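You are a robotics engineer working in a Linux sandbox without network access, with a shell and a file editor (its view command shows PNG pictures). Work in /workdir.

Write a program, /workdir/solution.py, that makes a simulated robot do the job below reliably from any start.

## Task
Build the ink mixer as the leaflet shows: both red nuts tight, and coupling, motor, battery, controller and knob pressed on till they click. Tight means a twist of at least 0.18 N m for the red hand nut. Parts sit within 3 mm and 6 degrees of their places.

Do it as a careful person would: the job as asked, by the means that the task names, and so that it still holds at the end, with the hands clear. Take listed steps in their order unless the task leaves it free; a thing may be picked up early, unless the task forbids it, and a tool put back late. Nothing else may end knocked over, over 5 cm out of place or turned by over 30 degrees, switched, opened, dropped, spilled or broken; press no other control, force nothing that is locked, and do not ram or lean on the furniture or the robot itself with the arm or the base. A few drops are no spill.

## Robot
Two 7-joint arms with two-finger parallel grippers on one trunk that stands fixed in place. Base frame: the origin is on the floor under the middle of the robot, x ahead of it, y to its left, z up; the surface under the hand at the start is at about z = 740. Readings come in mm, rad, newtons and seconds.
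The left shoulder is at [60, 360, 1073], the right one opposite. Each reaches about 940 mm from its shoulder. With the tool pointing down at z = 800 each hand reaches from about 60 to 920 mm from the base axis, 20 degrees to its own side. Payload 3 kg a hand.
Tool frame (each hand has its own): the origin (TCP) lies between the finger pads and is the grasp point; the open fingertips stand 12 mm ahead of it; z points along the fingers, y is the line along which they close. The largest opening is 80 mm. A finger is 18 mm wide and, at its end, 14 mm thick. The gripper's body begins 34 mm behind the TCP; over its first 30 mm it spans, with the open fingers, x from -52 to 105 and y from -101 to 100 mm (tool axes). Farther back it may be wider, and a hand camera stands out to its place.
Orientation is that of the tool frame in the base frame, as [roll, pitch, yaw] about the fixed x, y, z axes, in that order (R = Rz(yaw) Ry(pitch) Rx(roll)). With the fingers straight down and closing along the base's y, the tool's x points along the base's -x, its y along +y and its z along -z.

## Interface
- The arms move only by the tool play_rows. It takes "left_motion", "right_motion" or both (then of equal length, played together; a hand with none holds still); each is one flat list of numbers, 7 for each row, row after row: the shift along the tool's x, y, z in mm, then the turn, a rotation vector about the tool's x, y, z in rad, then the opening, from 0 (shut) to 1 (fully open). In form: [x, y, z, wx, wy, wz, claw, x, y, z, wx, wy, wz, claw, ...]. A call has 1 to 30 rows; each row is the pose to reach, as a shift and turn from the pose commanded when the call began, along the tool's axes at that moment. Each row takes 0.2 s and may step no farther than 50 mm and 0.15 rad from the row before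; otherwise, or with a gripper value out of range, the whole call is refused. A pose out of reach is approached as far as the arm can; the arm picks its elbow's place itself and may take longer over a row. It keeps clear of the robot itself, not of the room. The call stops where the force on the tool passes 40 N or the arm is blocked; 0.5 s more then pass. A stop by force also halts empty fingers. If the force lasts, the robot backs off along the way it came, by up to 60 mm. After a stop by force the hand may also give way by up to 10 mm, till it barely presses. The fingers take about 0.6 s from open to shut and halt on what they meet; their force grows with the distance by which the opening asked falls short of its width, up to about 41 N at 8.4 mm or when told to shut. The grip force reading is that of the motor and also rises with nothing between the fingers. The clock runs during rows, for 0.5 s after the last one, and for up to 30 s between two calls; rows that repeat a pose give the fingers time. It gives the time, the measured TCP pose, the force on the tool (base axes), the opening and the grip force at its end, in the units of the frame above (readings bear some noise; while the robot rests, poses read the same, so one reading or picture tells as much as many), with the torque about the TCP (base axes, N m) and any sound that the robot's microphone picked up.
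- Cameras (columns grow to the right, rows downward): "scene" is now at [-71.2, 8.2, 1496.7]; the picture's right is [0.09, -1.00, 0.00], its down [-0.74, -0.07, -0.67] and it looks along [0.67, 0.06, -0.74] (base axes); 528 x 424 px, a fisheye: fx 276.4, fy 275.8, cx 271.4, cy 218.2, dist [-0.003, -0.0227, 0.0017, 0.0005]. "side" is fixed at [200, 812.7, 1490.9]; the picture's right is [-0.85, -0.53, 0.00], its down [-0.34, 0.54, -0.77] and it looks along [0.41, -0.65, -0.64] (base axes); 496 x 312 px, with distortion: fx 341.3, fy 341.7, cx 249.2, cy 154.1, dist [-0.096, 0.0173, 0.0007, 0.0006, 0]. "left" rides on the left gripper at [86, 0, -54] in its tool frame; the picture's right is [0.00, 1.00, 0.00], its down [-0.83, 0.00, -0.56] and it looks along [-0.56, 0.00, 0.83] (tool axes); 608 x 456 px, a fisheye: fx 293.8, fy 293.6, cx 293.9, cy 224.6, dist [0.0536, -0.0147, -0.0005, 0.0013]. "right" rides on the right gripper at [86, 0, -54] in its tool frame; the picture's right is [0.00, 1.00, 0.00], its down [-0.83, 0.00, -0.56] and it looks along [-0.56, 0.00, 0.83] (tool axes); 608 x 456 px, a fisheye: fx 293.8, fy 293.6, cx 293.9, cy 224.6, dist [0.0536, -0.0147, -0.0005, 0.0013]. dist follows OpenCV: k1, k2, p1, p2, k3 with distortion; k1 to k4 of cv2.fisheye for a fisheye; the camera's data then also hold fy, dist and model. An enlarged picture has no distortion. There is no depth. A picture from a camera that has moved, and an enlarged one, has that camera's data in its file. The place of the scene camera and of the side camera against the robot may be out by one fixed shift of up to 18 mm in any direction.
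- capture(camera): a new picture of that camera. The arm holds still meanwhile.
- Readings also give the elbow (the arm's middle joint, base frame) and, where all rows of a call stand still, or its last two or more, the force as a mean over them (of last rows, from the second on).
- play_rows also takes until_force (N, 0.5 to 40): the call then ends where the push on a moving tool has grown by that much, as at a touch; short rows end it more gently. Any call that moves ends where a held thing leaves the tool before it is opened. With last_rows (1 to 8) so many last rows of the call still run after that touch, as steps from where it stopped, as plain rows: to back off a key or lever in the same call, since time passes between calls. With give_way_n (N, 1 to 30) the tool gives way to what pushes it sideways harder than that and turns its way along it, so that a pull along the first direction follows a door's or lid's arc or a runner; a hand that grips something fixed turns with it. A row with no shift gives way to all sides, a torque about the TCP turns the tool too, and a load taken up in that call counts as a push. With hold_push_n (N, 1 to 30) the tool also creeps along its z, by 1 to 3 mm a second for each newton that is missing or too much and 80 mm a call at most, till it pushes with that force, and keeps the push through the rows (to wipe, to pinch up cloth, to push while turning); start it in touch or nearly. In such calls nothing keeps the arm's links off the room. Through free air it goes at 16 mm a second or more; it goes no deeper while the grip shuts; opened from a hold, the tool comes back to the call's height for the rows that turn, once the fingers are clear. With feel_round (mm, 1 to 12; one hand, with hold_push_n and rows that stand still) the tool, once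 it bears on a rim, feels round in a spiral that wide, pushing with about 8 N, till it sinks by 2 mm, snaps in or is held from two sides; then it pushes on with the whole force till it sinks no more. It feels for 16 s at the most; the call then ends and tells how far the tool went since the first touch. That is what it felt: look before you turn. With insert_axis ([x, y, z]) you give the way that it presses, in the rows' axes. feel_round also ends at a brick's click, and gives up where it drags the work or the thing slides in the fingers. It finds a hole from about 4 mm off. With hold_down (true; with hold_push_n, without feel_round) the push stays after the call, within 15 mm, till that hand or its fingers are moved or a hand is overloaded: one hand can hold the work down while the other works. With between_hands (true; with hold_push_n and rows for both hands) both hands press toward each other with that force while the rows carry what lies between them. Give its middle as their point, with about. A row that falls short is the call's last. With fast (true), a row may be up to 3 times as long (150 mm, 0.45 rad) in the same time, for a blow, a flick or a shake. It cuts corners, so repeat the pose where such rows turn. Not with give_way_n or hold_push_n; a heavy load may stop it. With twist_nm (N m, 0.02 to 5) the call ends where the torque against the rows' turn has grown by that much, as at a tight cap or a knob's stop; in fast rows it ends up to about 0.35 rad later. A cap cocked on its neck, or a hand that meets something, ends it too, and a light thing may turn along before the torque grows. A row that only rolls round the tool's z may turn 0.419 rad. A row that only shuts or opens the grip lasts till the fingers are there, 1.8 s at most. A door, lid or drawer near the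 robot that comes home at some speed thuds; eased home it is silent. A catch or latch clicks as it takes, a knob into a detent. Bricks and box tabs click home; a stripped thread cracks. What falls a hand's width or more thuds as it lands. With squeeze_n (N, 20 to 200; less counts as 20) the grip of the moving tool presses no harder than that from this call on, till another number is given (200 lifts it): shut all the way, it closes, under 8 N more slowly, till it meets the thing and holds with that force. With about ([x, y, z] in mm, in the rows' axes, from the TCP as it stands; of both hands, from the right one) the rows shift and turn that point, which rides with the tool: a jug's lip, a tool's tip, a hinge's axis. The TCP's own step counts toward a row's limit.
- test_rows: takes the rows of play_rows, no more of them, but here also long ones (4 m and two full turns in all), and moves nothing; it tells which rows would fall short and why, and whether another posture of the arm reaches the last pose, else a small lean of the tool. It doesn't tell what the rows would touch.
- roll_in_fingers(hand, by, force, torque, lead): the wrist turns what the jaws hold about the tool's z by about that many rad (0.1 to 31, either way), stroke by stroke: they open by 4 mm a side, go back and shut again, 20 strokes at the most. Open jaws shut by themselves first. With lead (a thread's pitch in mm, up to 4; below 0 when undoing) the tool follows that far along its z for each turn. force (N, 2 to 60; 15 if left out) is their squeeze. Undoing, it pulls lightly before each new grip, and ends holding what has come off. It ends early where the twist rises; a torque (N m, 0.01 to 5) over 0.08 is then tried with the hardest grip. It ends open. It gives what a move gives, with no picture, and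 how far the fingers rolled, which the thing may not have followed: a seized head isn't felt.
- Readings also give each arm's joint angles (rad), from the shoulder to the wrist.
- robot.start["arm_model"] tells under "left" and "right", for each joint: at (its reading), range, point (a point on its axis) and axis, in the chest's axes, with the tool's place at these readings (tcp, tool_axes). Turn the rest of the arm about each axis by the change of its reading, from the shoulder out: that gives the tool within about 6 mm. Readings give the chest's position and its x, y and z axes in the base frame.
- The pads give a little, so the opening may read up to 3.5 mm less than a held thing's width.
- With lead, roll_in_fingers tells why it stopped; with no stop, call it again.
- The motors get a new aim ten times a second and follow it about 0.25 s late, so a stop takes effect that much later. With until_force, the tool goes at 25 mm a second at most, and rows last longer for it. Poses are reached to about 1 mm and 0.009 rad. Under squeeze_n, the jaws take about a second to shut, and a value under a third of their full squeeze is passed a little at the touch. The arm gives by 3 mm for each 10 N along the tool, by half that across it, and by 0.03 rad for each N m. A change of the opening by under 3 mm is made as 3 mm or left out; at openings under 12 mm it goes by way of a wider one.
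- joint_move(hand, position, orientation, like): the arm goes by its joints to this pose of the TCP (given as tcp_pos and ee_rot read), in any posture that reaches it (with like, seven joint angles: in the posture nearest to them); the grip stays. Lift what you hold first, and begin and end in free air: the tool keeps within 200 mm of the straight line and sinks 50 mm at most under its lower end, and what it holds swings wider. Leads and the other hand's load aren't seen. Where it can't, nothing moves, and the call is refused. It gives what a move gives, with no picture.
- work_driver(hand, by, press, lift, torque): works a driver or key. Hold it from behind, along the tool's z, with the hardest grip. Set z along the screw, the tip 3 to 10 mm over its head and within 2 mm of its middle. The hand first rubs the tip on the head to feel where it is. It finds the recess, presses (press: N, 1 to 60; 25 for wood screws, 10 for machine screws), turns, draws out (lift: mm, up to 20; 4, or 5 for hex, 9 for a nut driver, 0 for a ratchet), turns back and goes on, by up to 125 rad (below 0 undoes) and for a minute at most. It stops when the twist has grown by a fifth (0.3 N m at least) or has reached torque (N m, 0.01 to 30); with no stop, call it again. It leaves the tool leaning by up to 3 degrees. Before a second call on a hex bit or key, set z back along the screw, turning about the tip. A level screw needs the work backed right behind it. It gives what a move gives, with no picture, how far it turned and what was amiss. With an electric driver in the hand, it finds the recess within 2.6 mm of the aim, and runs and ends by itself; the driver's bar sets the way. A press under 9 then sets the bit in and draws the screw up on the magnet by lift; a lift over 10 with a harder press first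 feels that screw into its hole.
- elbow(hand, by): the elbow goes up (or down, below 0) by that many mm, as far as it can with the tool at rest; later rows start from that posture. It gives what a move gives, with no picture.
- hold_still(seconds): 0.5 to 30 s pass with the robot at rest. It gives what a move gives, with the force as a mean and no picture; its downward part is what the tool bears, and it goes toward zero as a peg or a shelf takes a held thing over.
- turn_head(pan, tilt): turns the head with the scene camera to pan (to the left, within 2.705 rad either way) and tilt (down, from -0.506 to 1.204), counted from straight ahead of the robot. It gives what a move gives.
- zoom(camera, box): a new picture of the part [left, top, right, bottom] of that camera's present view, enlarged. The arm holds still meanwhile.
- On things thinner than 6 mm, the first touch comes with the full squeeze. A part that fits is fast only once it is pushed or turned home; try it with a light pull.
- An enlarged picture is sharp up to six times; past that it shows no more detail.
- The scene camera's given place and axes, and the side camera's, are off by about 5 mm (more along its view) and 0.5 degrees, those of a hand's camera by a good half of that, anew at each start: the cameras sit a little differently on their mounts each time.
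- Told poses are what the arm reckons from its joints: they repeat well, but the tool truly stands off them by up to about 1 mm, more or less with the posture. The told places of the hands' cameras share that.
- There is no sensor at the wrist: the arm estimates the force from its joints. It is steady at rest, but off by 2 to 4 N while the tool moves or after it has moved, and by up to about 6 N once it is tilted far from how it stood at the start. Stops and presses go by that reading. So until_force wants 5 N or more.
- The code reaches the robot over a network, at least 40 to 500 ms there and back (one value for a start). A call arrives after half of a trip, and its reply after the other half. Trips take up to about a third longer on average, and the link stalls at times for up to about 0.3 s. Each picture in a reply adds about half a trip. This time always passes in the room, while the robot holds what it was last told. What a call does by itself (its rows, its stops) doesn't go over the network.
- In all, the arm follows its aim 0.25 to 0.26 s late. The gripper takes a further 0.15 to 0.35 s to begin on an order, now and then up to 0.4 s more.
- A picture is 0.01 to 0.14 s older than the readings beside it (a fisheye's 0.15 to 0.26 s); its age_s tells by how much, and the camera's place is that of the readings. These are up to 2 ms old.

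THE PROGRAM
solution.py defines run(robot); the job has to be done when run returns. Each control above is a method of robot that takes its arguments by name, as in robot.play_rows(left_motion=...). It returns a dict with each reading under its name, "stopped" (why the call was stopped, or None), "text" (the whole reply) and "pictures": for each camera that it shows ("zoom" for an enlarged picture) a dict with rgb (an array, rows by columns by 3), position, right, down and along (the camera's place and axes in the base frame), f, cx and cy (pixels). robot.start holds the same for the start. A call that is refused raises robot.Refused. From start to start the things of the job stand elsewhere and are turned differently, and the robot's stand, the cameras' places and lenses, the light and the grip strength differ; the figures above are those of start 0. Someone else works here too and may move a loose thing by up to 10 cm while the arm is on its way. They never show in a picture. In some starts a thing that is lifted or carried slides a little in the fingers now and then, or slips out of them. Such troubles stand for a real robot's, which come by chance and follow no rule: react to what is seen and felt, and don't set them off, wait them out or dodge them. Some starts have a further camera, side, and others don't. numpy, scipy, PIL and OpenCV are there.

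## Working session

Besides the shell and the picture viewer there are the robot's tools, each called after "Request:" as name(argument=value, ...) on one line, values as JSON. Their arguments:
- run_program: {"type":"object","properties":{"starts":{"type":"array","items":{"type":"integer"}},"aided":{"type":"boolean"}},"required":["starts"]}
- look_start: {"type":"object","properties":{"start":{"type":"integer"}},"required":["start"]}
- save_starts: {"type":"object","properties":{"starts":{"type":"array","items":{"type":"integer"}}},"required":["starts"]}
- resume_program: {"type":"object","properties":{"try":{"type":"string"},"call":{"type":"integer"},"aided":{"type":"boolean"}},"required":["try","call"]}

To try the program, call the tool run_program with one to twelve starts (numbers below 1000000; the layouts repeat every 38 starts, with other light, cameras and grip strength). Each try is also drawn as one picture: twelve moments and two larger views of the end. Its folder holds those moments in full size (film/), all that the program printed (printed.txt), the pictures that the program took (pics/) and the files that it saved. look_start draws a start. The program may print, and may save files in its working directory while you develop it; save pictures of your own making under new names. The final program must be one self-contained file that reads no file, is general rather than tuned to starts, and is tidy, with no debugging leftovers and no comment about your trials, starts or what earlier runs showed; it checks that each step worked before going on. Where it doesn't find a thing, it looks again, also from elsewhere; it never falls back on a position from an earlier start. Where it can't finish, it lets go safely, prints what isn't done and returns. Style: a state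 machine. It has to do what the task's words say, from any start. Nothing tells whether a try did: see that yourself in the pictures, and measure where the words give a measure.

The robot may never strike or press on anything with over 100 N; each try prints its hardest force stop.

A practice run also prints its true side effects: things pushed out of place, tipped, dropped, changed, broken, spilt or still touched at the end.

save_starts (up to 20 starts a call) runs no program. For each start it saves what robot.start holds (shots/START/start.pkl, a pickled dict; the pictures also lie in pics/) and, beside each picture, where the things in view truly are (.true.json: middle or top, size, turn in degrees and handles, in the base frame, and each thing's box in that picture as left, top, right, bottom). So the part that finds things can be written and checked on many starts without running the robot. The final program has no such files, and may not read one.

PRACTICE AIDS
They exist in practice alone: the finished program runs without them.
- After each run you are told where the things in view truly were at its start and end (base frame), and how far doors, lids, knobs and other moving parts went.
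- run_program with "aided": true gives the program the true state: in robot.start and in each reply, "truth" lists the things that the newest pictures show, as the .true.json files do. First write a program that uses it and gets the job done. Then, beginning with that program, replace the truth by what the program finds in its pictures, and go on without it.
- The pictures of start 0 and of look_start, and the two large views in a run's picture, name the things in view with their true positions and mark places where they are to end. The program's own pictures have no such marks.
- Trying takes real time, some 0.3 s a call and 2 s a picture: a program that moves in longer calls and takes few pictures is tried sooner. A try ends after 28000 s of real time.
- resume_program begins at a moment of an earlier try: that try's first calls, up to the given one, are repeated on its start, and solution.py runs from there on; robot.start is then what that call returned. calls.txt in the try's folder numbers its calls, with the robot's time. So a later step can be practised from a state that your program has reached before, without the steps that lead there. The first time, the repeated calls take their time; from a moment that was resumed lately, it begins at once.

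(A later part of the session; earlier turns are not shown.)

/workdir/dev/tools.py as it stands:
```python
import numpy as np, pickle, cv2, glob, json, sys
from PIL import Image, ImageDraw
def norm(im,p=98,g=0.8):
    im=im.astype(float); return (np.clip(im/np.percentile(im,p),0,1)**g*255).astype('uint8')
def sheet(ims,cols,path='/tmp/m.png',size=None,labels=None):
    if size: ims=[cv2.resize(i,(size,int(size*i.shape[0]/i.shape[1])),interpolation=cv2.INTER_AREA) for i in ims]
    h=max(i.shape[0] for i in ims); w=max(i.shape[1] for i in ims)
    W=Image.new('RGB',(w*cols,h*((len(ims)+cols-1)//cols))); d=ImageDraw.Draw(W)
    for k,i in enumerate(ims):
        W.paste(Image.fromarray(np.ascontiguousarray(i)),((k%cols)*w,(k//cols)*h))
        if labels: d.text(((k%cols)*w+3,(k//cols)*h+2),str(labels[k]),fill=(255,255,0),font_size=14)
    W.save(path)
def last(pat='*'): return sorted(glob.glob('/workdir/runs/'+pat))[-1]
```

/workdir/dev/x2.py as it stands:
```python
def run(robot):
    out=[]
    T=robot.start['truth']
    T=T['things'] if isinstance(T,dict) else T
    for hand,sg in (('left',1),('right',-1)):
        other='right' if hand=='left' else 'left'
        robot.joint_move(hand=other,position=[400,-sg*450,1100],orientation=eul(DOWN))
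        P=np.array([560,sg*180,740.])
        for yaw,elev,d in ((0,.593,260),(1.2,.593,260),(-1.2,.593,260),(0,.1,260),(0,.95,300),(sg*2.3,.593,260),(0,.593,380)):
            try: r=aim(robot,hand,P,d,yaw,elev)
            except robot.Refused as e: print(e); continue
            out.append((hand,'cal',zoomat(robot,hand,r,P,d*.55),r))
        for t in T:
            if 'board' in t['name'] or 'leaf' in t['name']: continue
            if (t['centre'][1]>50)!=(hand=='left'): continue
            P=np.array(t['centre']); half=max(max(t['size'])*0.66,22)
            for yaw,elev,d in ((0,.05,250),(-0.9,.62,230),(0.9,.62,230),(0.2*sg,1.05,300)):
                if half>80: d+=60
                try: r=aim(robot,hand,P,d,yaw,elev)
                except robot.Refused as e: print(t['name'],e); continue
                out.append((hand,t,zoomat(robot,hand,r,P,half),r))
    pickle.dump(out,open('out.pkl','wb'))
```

View /tmp/m.png

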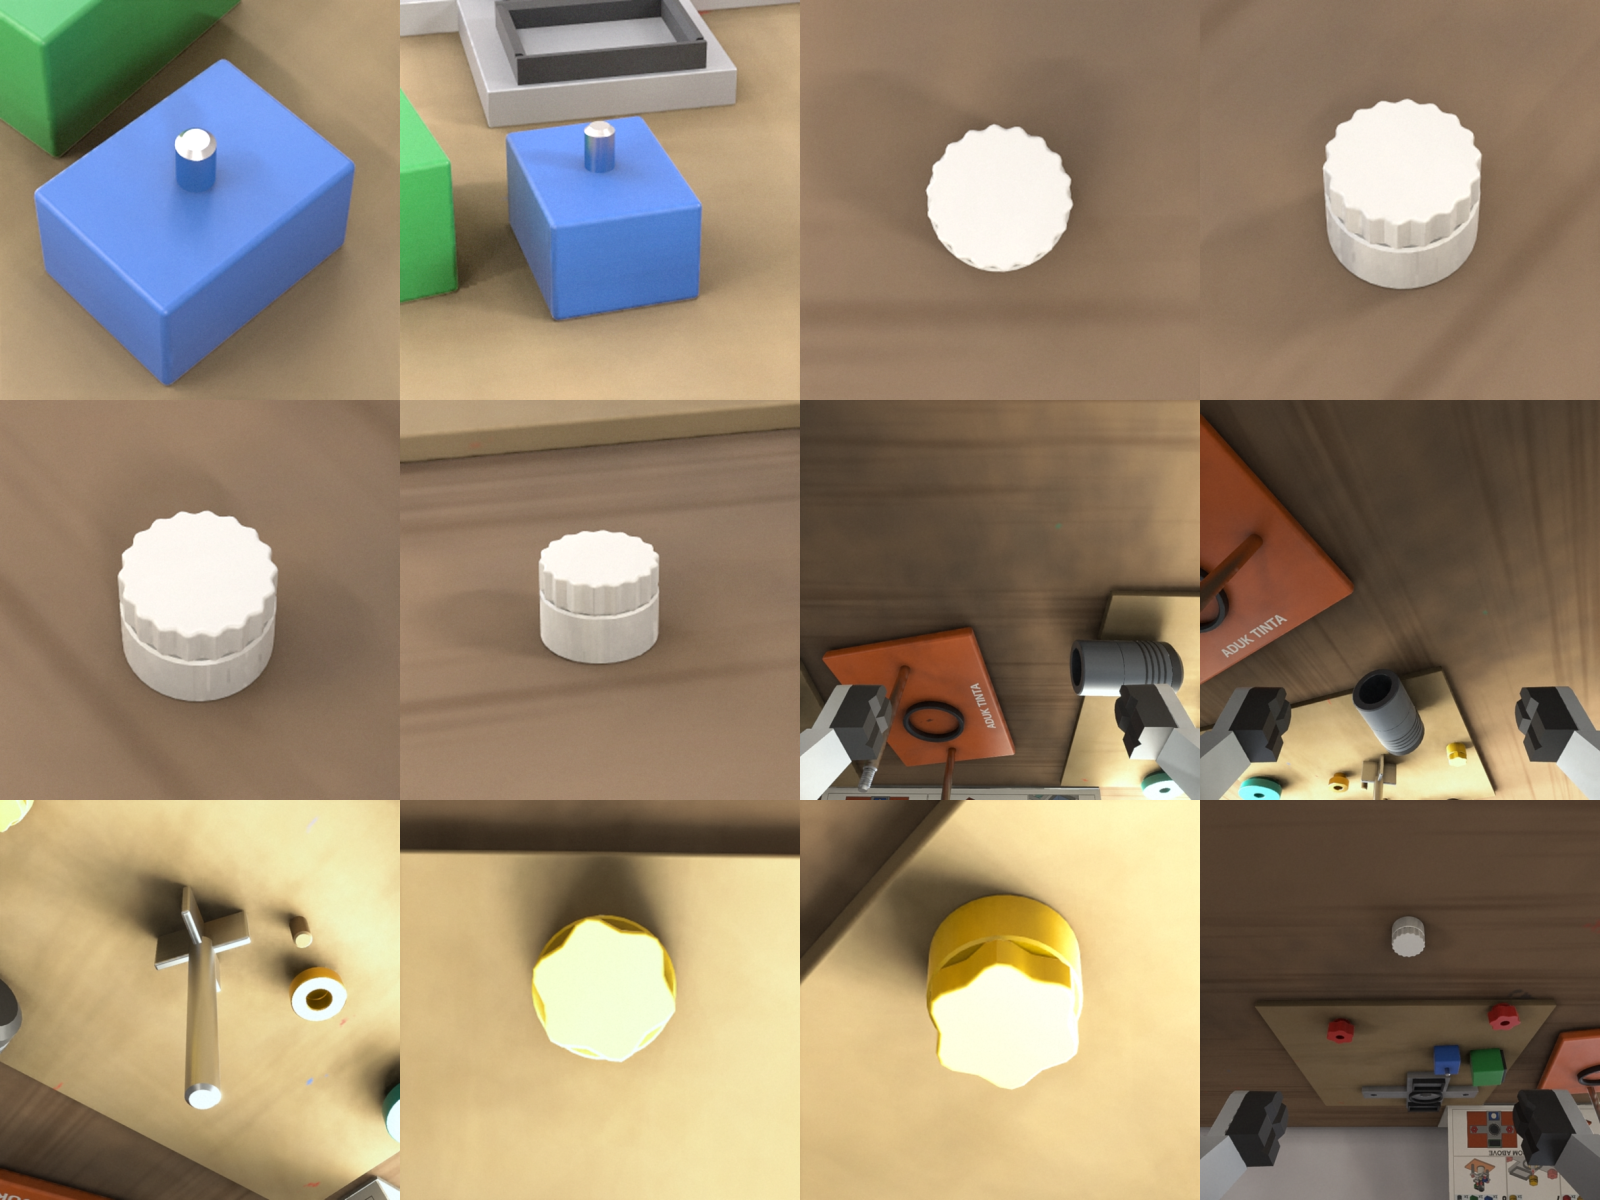

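```bash
cd /workdir; mkdir -p src; cat > src/00_head.py <<'E'
"""Builds the ink mixer as its leaflet shows.

Every part is found by fitting its edges to pictures of the hand cameras. A part that lies
tipped or out of reach is first stood on a free spot of the table. It is then carried over its
place, measured in the fingers, set in by feel and checked in a new picture.
Lengths are in mm, angles in rad and poses 4 x 4 matrices in the base frame.
"""
import cv2
import numpy as np
from scipy.spatial.transform import Rotation

TABLE = 740.0
BOARD = 748.0
UP = np.array([0.0, 0.0, 1.0])


# ------------------------------------------------------------------ poses

def pose(position=(0, 0, 0), rotation=None):
    result = np.eye(4)
    result[:3, 3] = position
    if rotation is not None:
        result[:3, :3] = rotation
    return result


def turn(axis, angle):
    return pose(rotation=Rotation.from_euler(axis, angle).as_matrix())


def shift(x=0.0, y=0.0, z=0.0):
    return pose((x, y, z))


def rotation_of(vector):
    return cv2.Rodrigues(np.asarray(vector, float))[0]


def vector_of(rotation):
    return Rotation.from_matrix(rotation[..., :3, :3]).as_rotvec()


def inverse(frame):
    return np.linalg.inv(frame)


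def place(frame, points):
    """Points given in a frame, as seen from outside it."""
    return points @ frame[:3, :3].T + frame[:3, 3]


def local(frame, points):
    """Points as seen from a frame."""
    return (points - frame[:3, 3]) @ frame[:3, :3]


def length(vectors):
    return np.sqrt((np.asarray(vectors) ** 2).sum(-1))


def unit(vectors):
    return vectors / (length(vectors)[..., None] + 1e-12)


def dot(a, b):
    return (a * b).sum(-1)


def wrap(angle, period=2 * np.pi):
    return (angle + period / 2) % period - period / 2


def heading(vector):
    return np.arctan2(vector[..., 1], vector[..., 0])


def lean(frame):
    """The angle between a frame's z axis and the vertical."""
    return np.arccos(np.clip(frame[..., 2, 2], -1, 1))


def swing(a, b):
    """The smallest rotation that takes direction a to direction b."""
    axis = np.cross(a, b)
    if length(axis) < 1e-9:
        axis = np.cross(a, (1.0, 0.0, 0.0) if abs(a[0]) < 0.9 else (0.0, 1.0, 0.0))
    return rotation_of(unit(axis) * np.arccos(np.clip(dot(a, b), -1, 1)))


def nudged(frame, step, pivot):
    """A frame shifted by step[:3] and turned by step[3:] about a pivot."""
    rotation = rotation_of(step[3:])
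    return pose(pivot + step[:3] - rotation @ pivot, rotation) @ frame

E
cat > src/10_shapes.py <<'E'

# ------------------------------------------------------------------ shapes

class Solid:
    """An upright prism: round for one size, square-cornered for two, with a like hole.

    lobes is (count, depth) for a wavy outline. Edges are rounded by bevel.
    """

    def __init__(self, size, z, hole=None, at=(0, 0), bevel=0.5, lobes=None, seen=True):
        self.round = np.isscalar(size)
        self.half = np.array(size, float) / 2
        self.hole = None if hole is None else np.array(hole, float) / 2
        self.low, self.high = z
        self.at = np.array(at, float)
        self.bevel, self.lobes, self.seen = bevel, lobes, seen

    def outline(self, half, lobes, spacing):
        """Points round a cross-section, with their outward normals."""
        if self.round:
            count, depth = lobes or (0, 0)
            steps = max(16, int(2 * np.pi * half / spacing))
            angle = (np.arange(steps) + 0.5) * 2 * np.pi / steps
            radius = half - depth * (1 - np.cos(count * angle)) / 2
            normal = angle + np.arctan(depth * count * np.sin(count * angle) / 2 / radius)
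            return (radius[:, None] * np.c_[np.cos(angle), np.sin(angle)],
                    np.c_[np.cos(normal), np.sin(normal)])
        points, normals = [], []
        for axis in (0, 1):
            steps = max(2, int(2 * half[1 - axis] / spacing))
            along = (np.arange(steps) + 0.5) * 2 / steps - 1
            for side in (-1, 1):
                normal = side * np.eye(2)[axis]
                points.append((normal + np.outer(along, np.eye(2)[1 - axis])) * half)
                normals.append(np.tile(normal, (steps, 1)))
        return np.vstack(points), np.vstack(normals)

    def creases(self, spacing):
        """Rows of a point on an edge, the normals of its two faces and its rounding."""
        rows = []
        for half, lobes, out in ((self.half, self.lobes, 1), (self.hole, None, -1)):
            if half is None:
                continue
            points, normals = self.outline(half, lobes, spacing)
            for z, face in ((self.low, -1), (self.high, 1)):
                rows += [(*(p + self.at), z, *(out * n), 0, 0, 0, face, self.bevel)
                         for p, n in zip(points, normals)]
        if not self.round:
            rows += [(*(self.at + self.half * (x, y)), z, x, 0, 0, 0, y, 0, self.bevel)
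                     for z in self.heights(spacing) for x in (-1, 1) for y in (-1, 1)]
        return rows

    def flanks(self, spacing):
        """Rows of a point on the axis and a signed radius: a round wall's two contours."""
        if not self.round or self.lobes:
            return []
        return [(*self.at, z, side * self.half) for z in self.heights(spacing) for side in (-1, 1)]

    def heights(self, spacing):
        steps = max(1, int((self.high - self.low) / spacing))
        return self.low + (np.arange(steps) + 0.5) * (self.high - self.low) / steps

    def sideways(self, flat, half):
        if self.round:
            return np.hypot(flat[..., 0], flat[..., 1]) - half
        x, y = np.abs(flat[..., 0]) - half[0], np.abs(flat[..., 1]) - half[1]
        return np.where((x > 0) & (y > 0), np.hypot(x, y), np.maximum(x, y))

    def distance(self, points):
        """How far points are outside the solid; negative inside."""
        flat = points[..., :2] - self.at
        side = self.sideways(flat, self.half)
        if self.hole is not None:
            side = np.maximum(side, -self.sideways(flat, self.hole))
        end = np.maximum(self.low - points[..., 2], points[..., 2] - self.high)
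        return np.where((side > 0) & (end > 0), np.hypot(side, end), np.maximum(side, end))

    def hides(self, points, eye, grow):
        """Whether the solid, grown by some mm, stands between each point and the eye."""
        start = points - (*self.at, 0)
        ray = eye - points + 1e-9
        first, last = np.zeros(len(points)), np.ones(len(points))
        slabs = [(2, self.low - grow, self.high + grow)]
        if self.round:
            radius = self.half + grow - (self.lobes[1] if self.lobes else 0)
            square = dot(ray[:, :2], ray[:, :2])
            middle = -dot(start[:, :2], ray[:, :2]) / square
            span = middle ** 2 - (dot(start[:, :2], start[:, :2]) - radius ** 2) / square
            span = np.sign(span) * np.sqrt(np.abs(span))
            first, last = np.maximum(first, middle - span), np.minimum(last, middle + span)
        else:
            slabs += [(axis, -self.half[axis] - grow, self.half[axis] + grow) for axis in (0, 1)]
        for axis, low, high in slabs:
            a, b = (low - start[:, axis]) / ray[:, axis], (high - start[:, axis]) / ray[:, axis]
            first, last = np.maximum(first, np.minimum(a, b)), np.minimum(last, np.maximum(a, b))
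        hidden = first < last
        if self.hole is not None:
            walls = [self.sideways(start + ray * t[:, None], self.hole - grow) for t in (first, last)]
            hidden &= np.maximum(*walls) > 0
        return hidden


class Shape:
    """A rigid thing made of solids, with sample points along its edges."""

    def __init__(self, *solids, spacing=1.5):
        self.solids, self.spacing = solids, spacing
        seen = [solid for solid in solids if solid.seen]
        creases = np.array([row for solid in seen for row in solid.creases(spacing)])
        point, a, b = creases[:, :3], 0.1 * creases[:, 3:6], 0.1 * creases[:, 6:9]
        beside_a, beside_b, across = (self.distance(point + d) < 0 for d in (a - b, b - a, a + b))
        self.creases = creases[np.where(across, ~(beside_a & beside_b), ~(beside_a | beside_b))]
        self.flanks = np.array([row for solid in seen for row in solid.flanks(spacing)]).reshape(-1, 4)
        self.points = np.array([(*(p + solid.at), z) for solid in solids
                                for p in solid.outline(solid.half, None, 5.0)[0]
                                for z in np.linspace(solid.low, solid.high, 2 + int((solid.high - solid.low) / 9))])
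        self.centre = (self.points.min(0) + self.points.max(0)) / 2
        self.radius = length(self.points - self.centre).max()

    def distance(self, points):
        return np.min([solid.distance(points) for solid in self.solids], axis=0)

    def hides(self, points, eye, grow):
        return np.any([solid.hides(points, eye, grow) for solid in self.solids], axis=0)

    def edges(self, eye):
        """The edges seen from an eye: points, directions and whether each bounds a surface."""
        corner, a, b, bevel = np.split(self.creases, (3, 6, 9), axis=1)
        sight = unit(eye - corner)
        faces_a, faces_b = dot(a, sight) > 0, dot(b, sight) > 0
        along, contour = np.cross(a, b), faces_a != faces_b
        out = unit(np.cross(along, sight))
        out = np.where(contour[:, None], out * np.sign(dot(out, a + b))[:, None], (a + b) * np.sqrt(0.5))
        front = faces_a | faces_b
        axis, radius = self.flanks[:, :3], self.flanks[:, 3:]
        away = length((eye - axis)[:, :2])[:, None] + 1e-9
        toward = (eye - axis) * (1, 1, 0) / away
        near = np.minimum(np.abs(radius) / away, 1)
        flank = axis + np.abs(radius) * near * toward + radius * np.sqrt(1 - near ** 2) * np.cross(UP, toward)
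        points = np.vstack([(corner + bevel * (out - a - b))[front], flank])
        along = np.vstack([along[front], np.tile(UP, (len(flank), 1))])
        contour = np.r_[contour[front], np.ones(len(flank), bool)]
        free = ~self.hides(points + 0.3 * unit(eye - points), eye, -0.55)
        return points[free], along[free], contour[free]

E
cat > src/20_vision.py <<'E'

# ------------------------------------------------------------------ pictures and fitting

class Picture:
    """One picture with its camera. mount is the camera's true place against its told one."""

    def __init__(self, data, mount, blinds=()):
        self.rgb = np.asarray(data["rgb"])
        axes = np.column_stack([data["right"], data["down"], data["along"]])
        self.told = pose(data["position"], Rotation.from_matrix(axes).as_matrix())
        self.mount, self.blinds = mount, list(blinds)
        self.focal = np.array([data["f"], data.get("fy", data["f"])], float)
        self.middle = np.array([data["cx"], data["cy"]], float)
        self.fisheye = np.array(data["dist"][:4], float) if data.get("model") == "fisheye" else None
        self.levels = {}

    @property
    def frame(self):
        return self.told @ self.mount

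    @property
    def eye(self):
        return self.frame[:3, 3]

    def bend(self, angle):
        if self.fisheye is None:
            return np.tan(np.minimum(angle, 1.5))
        return angle * np.polyval([*self.fisheye[::-1], 1], angle ** 2)

    def pixels(self, points):
        seen = local(self.frame, points)
        off = np.hypot(seen[..., 0], seen[..., 1]) + 1e-9
        return self.middle + self.focal * seen[..., :2] * (self.bend(np.arctan2(off, seen[..., 2])) / off)[..., None]

    def rays(self, pixels):
        flat = (np.asarray(pixels, float) - self.middle) / self.focal
        angles = np.linspace(0, 1.45, 600)
        angle = np.interp(length(flat), self.bend(angles), angles)[..., None]
        return np.concatenate([unit(flat) * np.sin(angle), np.cos(angle)], -1) @ self.frame[:3, :3].T

    def on_level(self, pixels, z):
        rays = self.rays(pixels)
        return self.eye + rays * (z - self.eye[2]) / np.minimum(rays[..., 2:], -1e-3)

    def scale(self, point):
        """Pixels for each mm at a point."""
        return self.focal[0] / length(point - self.eye)

    def frames(self, pixels, margin=4):
        inside = ((pixels > margin) & (pixels < np.array(self.rgb.shape[1::-1]) - 1 - margin)).all(-1)
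        return inside if self.fisheye is None else inside & (length(pixels - self.middle) < 1.08 * self.focal[0])

    def shows(self, points, others=()):
        """Which points lie in the picture and behind neither a hand nor one of the others."""
        shown = self.frames(self.pixels(points))
        middle, eye = points.mean(0), self.eye
        spread = length(points - middle).max()
        for (shape, frame), grow in [(b, 1.5) for b in self.blinds] + [(o, -0.3) for o in others]:
            centre = place(frame, shape.centre)
            nearest = eye + (middle - eye) * np.clip(dot(centre - eye, middle - eye) / dot(middle - eye, middle - eye), 0, 1)
            if length(centre - nearest) < shape.radius + spread:
                shown &= ~shape.hides(local(frame, points), local(frame, eye), grow)
        return shown

    def slopes(self, blur):
        """The colour gradients along columns and rows, scaled to the height of a step."""
        blur = 2 ** (round(2 * np.log2(max(blur, 1))) / 2)
        if blur not in self.levels:
            image = np.log(cv2.GaussianBlur(self.rgb.astype(np.float32), (0, 0), blur) + 40) * (0.5 + blur)
            self.levels[blur] = [cv2.Sobel(image, cv2.CV_32F, x, 1 - x, scale=0.125) for x in (1, 0)]
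        return self.levels[blur]

    def strength(self, pixels, across, blur):
        """How strong an edge runs through each pixel, square to the direction across."""
        where = pixels.astype(np.float32)
        x, y = (cv2.remap(s, where, None, cv2.INTER_LINEAR, borderMode=cv2.BORDER_REPLICATE) for s in self.slopes(blur))
        c, s = across[..., :1].astype(np.float32), across[..., 1:].astype(np.float32)
        return np.maximum(length(c * x + s * y) - length(c * y - s * x), 0)


def sample(image, pixels):
    return cv2.remap(image, pixels.reshape(1, -1, 2).astype(np.float32), None, cv2.INTER_LINEAR)[0]


class Trace:
    """A shape's edge points in one picture, and the picture's edges within reach of each."""

    FAINT = 0.022

    def __init__(self, picture, shape, frame, reach, others):
        points, along, contour = shape.edges(local(frame, picture.eye))
        points, along = place(frame, points), along @ frame[:3, :3].T
        across = np.cross(along, unit(points - picture.eye))
        keep = picture.shows(points, others) & (length(across) > 0.25)
        self.picture, self.points, self.across = picture, points[keep], unit(across[keep])
        self.extent = length(across[keep]) * shape.spacing
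        self.contour = contour[keep]
        if len(self.points):
            self.search(along[keep], reach)

    def search(self, along, reach):
        picture = self.picture
        pixels = picture.pixels(self.points)
        normal = unit((picture.pixels(self.points + along) - pixels)[:, ::-1] * (1, -1))
        scale = dot(picture.pixels(self.points + self.across) - pixels, normal)
        normal, scale = normal * np.sign(scale)[:, None], np.abs(scale)
        self.grain = 1 / np.median(scale)
        span = max(reach / self.grain, 3)
        blur = max(1.0, span / 14)
        offsets = np.linspace(-span, span, 2 * int(span / (0.7 * blur)) + 3)
        line = pixels[:, None] + normal[:, None] * offsets[:, None]
        profile = picture.strength(line, normal[:, None], blur)
        before, here, after = profile[:, :-2], profile[:, 1:-1], profile[:, 2:]
        peak = (here > before) & (here >= after)
        exact = 0.5 * (after - before) / np.maximum(2 * here - before - after, 1e-9)
        self.offsets = (offsets[1:-1] + np.where(peak, exact, 0) * (offsets[1] - offsets[0])) / scale[:, None]
        self.heights = np.where(peak, here ** 2 / (here ** 2 + self.FAINT ** 2), 0) * (0.5 + 0.5 * here / (here.max(1, keepdims=True) + 1e-9))

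    def match(self, moved, width):
        """Where the edges pull points that have moved across by some mm, and how surely."""
        width = max(width, 0.8 * self.grain)
        pull = self.heights * np.exp(-0.5 * ((self.offsets - moved[:, None]) / width) ** 2)
        return dot(pull, self.offsets) / (pull.sum(1) + 1e-9), pull.max(1)


class Fit:
    """A pose, the share of its edges that the pictures bear out, and the evidence in mm of edge."""

    def __init__(self, frame, share=0.0, evidence=-np.inf, extent=0.0):
        self.frame, self.share, self.evidence, self.extent = frame, share, evidence, extent


FREE = (30, 30, 30, 0.6, 0.6, 0.6)
FLAT = (30, 30, 4, 0.002, 0.002, 0.6)


def fit(shape, frame, pictures, reaches=(4, 1.5, 0.8), freedom=FREE, others=()):
    """Moves a shape till its edges lie on those of the pictures.

    reaches are the search widths of the rounds; freedom is how far the pose may be off,
    along and about the base axes.
    """
    stiffness = np.diag(1 / np.array(freedom, float) ** 2)
    gone = np.zeros(6)
    for reach in reaches:
        traces = [t for t in (Trace(p, shape, frame, reach, others) for p in pictures) if len(t.points)]
        if not traces:
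            return Fit(frame)
        pivot = place(frame, shape.centre)
        levers = [np.c_[t.across, np.cross(t.points - pivot, t.across)] for t in traces]
        damping = np.diag(np.r_[np.ones(3) * 0.05, np.ones(3) * shape.radius ** 2] / reach ** 2)
        step = np.zeros(6)
        for width in reach * np.array([0.6, 0.5, 0.4, 0.3, 0.25, 0.2, 0.2]):
            system, pull = stiffness + damping, damping @ step - stiffness @ gone
            for trace, lever in zip(traces, levers):
                aim, sure = trace.match(lever @ step, width)
                weight = 0.2 * sure * trace.extent * np.where(trace.contour, 1, 0.4) / max(width, trace.grain) ** 2
                system, pull = system + (lever.T * weight) @ lever, pull + lever.T @ (weight * aim)
            step = np.linalg.solve(system, pull)
        frame, gone = nudged(frame, step, pivot), gone + step
    sure = np.concatenate([t.match(lever @ step, 0.4)[1] for t, lever in zip(traces, levers)])
    extent = np.concatenate([t.extent * np.where(t.contour, 1, 0.5) for t in traces])
    return Fit(frame, dot(sure, extent) / extent.sum(), dot(sure - 0.4, extent), extent.sum())

E
cat > src/15_parts.py <<'E'

POST = 75.0
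STAND = Shape(Solid((210, 150), (0, 12), bevel=1.5), Solid(67, (12, 19), hole=57.4),
              *[Solid(size, z, at=(x, 0)) for x in (-POST, POST) for size, z in ((10, (12, 110)), (8, (110, 123)))], spacing=3)
SHAPES = dict(
    stand=STAND,
    beaker=Shape(Solid(56, (0, 70), hole=50), Solid(50, (0, 3), seen=False), spacing=2.5),
    paddle=Shape(Solid((46, 3), (0, 24)), Solid((3, 46), (0, 24)), Solid(12, (24, 116), bevel=2), spacing=2),
    lid=Shape(Solid(58, (6, 16), hole=15), Solid(48, (0, 6), hole=15), spacing=2),
    spacer=Shape(Solid(24, (0, 88), hole=11.5), spacing=2),
    bridge=Shape(Solid((186, 32), (0, 10)), Solid((58, 152), (0, 10)), Solid(56, (10, 15), hole=49.4),
                 Solid((57, 37), (10, 17), hole=(51, 31), at=(0, 55)), Solid((47, 37), (10, 17), hole=(41, 31), at=(0, -55)), spacing=3),
    bush=Shape(Solid(28, (8, 17), hole=13), Solid(17, (0, 8), hole=13)),
    nut=Shape(Solid(28, (5, 18), hole=8, lobes=(6, 2.4)), Solid(18, (0, 5), hole=8)),
    coupling=Shape(Solid(24, (0, 12), hole=12), Solid(24, (12, 19), lobes=(6, 2))),
    motor=Shape(Solid(48, (0, 84), hole=30), spacing=2.5),
    battery=Shape(Solid((50, 30), (0, 36), bevel=1), Solid((46, 26), (36, 40), bevel=1), spacing=2),
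    controller=Shape(Solid((40, 30), (0, 22), bevel=1), Solid(6, (22, 31), bevel=1.5)),
    knob=Shape(Solid(24, (0, 11), hole=6), Solid(23.2, (11, 18))),
)
E
cat > dev/viz.py <<'E'
import sys; sys.path.insert(0,'/workdir/dev')
from tools import *
def load(*names):
    g={}
    for f in sorted(glob.glob('/workdir/src/*.py')):
        if not names or any(f.split('/')[-1].startswith(n) for n in names):
            exec(compile(open(f).read(),f,'exec'),g)
    return g
G=load(); globals().update({k:v for k,v in G.items() if not k.startswith('__')})
def draw(pic,items,size=None,crop=None,others=(),gain=True):
    im=norm(pic.rgb,99.5,.75) if gain else pic.rgb.copy()
    k=1;o=np.zeros(2)
    if crop is not None:
        P,half=crop; c=pic.pixels(np.asarray(P,float)); h=half*pic.scale(P); k=(size or 400)/(2*h); o=c-h
        im=cv2.warpAffine(pic.rgb,np.array([[k,0,-k*o[0]],[0,k,-k*o[1]]]),(size or 400,size or 400),flags=cv2.INTER_CUBIC)
        im=norm(np.maximum(im,1),99.5,.75)
    im=np.ascontiguousarray(im)
    for sh,fr in items:
        p,a,c=sh.edges(local(fr,pic.eye)); p=place(fr,p); s=pic.shows(p,others)
        for u,cc in zip((pic.pixels(p)[s]-o)*k,c[s]):
            cv2.circle(im,(int(u[0]*16),int(u[1]*16)),20,(255,0,255) if cc else (0,255,255),-1,cv2.LINE_AA,4)
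    return im
KIND={'stand':'stand','beaker':'beaker','paddle':'paddle','lid':'lid','tube':'spacer','bridge':'bridge','bush':'bush','nut':'nut','coupling':'coupling','motor':'motor','pack':'battery','controller':'controller','knob':'knob'}
def kind(t): return KIND.get(t['name'].split()[-1])
def true_frame(t,sh):
    R=turn('z',np.radians(t['yaw']))
    return shift(*t['centre'])@R@shift(*-sh.centre)
E
cat > dev/m1.py <<'E'
from viz import *
o=pickle.load(open('runs/006_start0/out.pkl','rb'))
ims=[]
for i,(h,t,p,r) in enumerate(o):
    if t=='cal' or t['tilt']!=0: continue
    k=kind(t); sh=SHAPES[k]; pic=Picture(p,np.eye(4)); fr=true_frame(t,sh)
    f=fit(sh,fr,[pic],reaches=(6,3,1.5,.8),freedom=(10,10,10,.01,.01,.2))
    print(i,k,(f.frame[:3,3]-fr[:3,3]).round(1),round(f.share,2))
    if i in (7,9,12,16,19,22,30,34,47,48,49,52,63,65,67,28): ims.append(draw(pic,[(sh,f.frame)]))
sheet(ims,4,size=480)
E
python3 dev/m1.py | paste - - - 
```

```text
7 stand [-0.8  2.9  0.7] 0.61	8 stand [-2.2 -1.2  0.5] 0.6	9 stand [-0.8  1.1 -1.2] 0.57
10 beaker [-0.2  2.1 -1.3] 0.85	11 beaker [-1.1 -1.1 -1. ] 0.83	12 beaker [-2.   1.7 -2.8] 0.8
13 paddle [-3.   0.7  2.7] 0.63	14 paddle [-1.7  2.3 -1.7] 0.63	15 paddle [-1.9 -1.5 -1.6] 0.66
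16 paddle [-4.3  0.2 -1.1] 0.63	17 lid [ 0.1  1.3 -1. ] 0.9	18 lid [-2.1 -0.7 -2.1] 0.89
19 lid [-0.9  0.8 -2.9] 0.89	20 spacer [-2.8  0.8 -0.6] 0.78	21 spacer [-0.3  1.5 -2. ] 0.88
22 spacer [-1.7 -1.  -2.8] 0.92	23 spacer [-1.7  0.6 -3.1] 0.92	24 spacer [-3.1  1.2 -2.6] 0.78
25 spacer [-0.6  1.7 -2.3] 0.9	26 spacer [-1.5 -0.3 -3.1] 0.93	27 spacer [-1.   0.9 -3. ] 0.89
28 bush [-0.2  0.8 -2.1] 0.85	29 bush [-1.4 -0.7 -1.6] 0.85	30 bush [ 0.1  1.2 -3.2] 0.81
31 coupling [-2.3  0.7 -1. ] 0.98	32 coupling [-1.1  1.7 -0.2] 0.95	33 coupling [-2.1 -1.6 -0.4] 0.95
34 coupling [-0.2  1.8 -2.8] 0.93	46 bridge [1.1 5.5 0.2] 0.47	47 bridge [-1.4  3.2  0.7] 0.45
48 bridge [ 3.1  0.4 -0.8] 0.43	49 nut [ 0.4  0.  12.5] 0.94	50 nut [-0.2  1.   3.9] 0.73
51 nut [-2.2 -2.1  3.8] 0.71	52 nut [0.4 0.8 1.2] 0.81	53 nut [ 0.   0.4 12. ] 0.95
54 nut [-0.8  1.3  4.2] 0.69	55 nut [-2.5 -1.9  4. ] 0.75	56 nut [ 0.4 -0.1  0.7] 0.81
60 controller [0.9 0.3 0.2] 0.96	61 controller [ 1.6 -1.7 -0.8] 0.87	62 controller [-0.3  1.3 -0.2] 0.89
63 controller [1.1 0.1 1.3] 0.84	64 knob [0.3 0.  2.8] 0.88	65 knob [ 0.4 -1.1  0.4] 0.84
66 knob [-0.8  0.   0.2] 0.86	67 knob [-0.5  0.7  1.6] 0.84	
```

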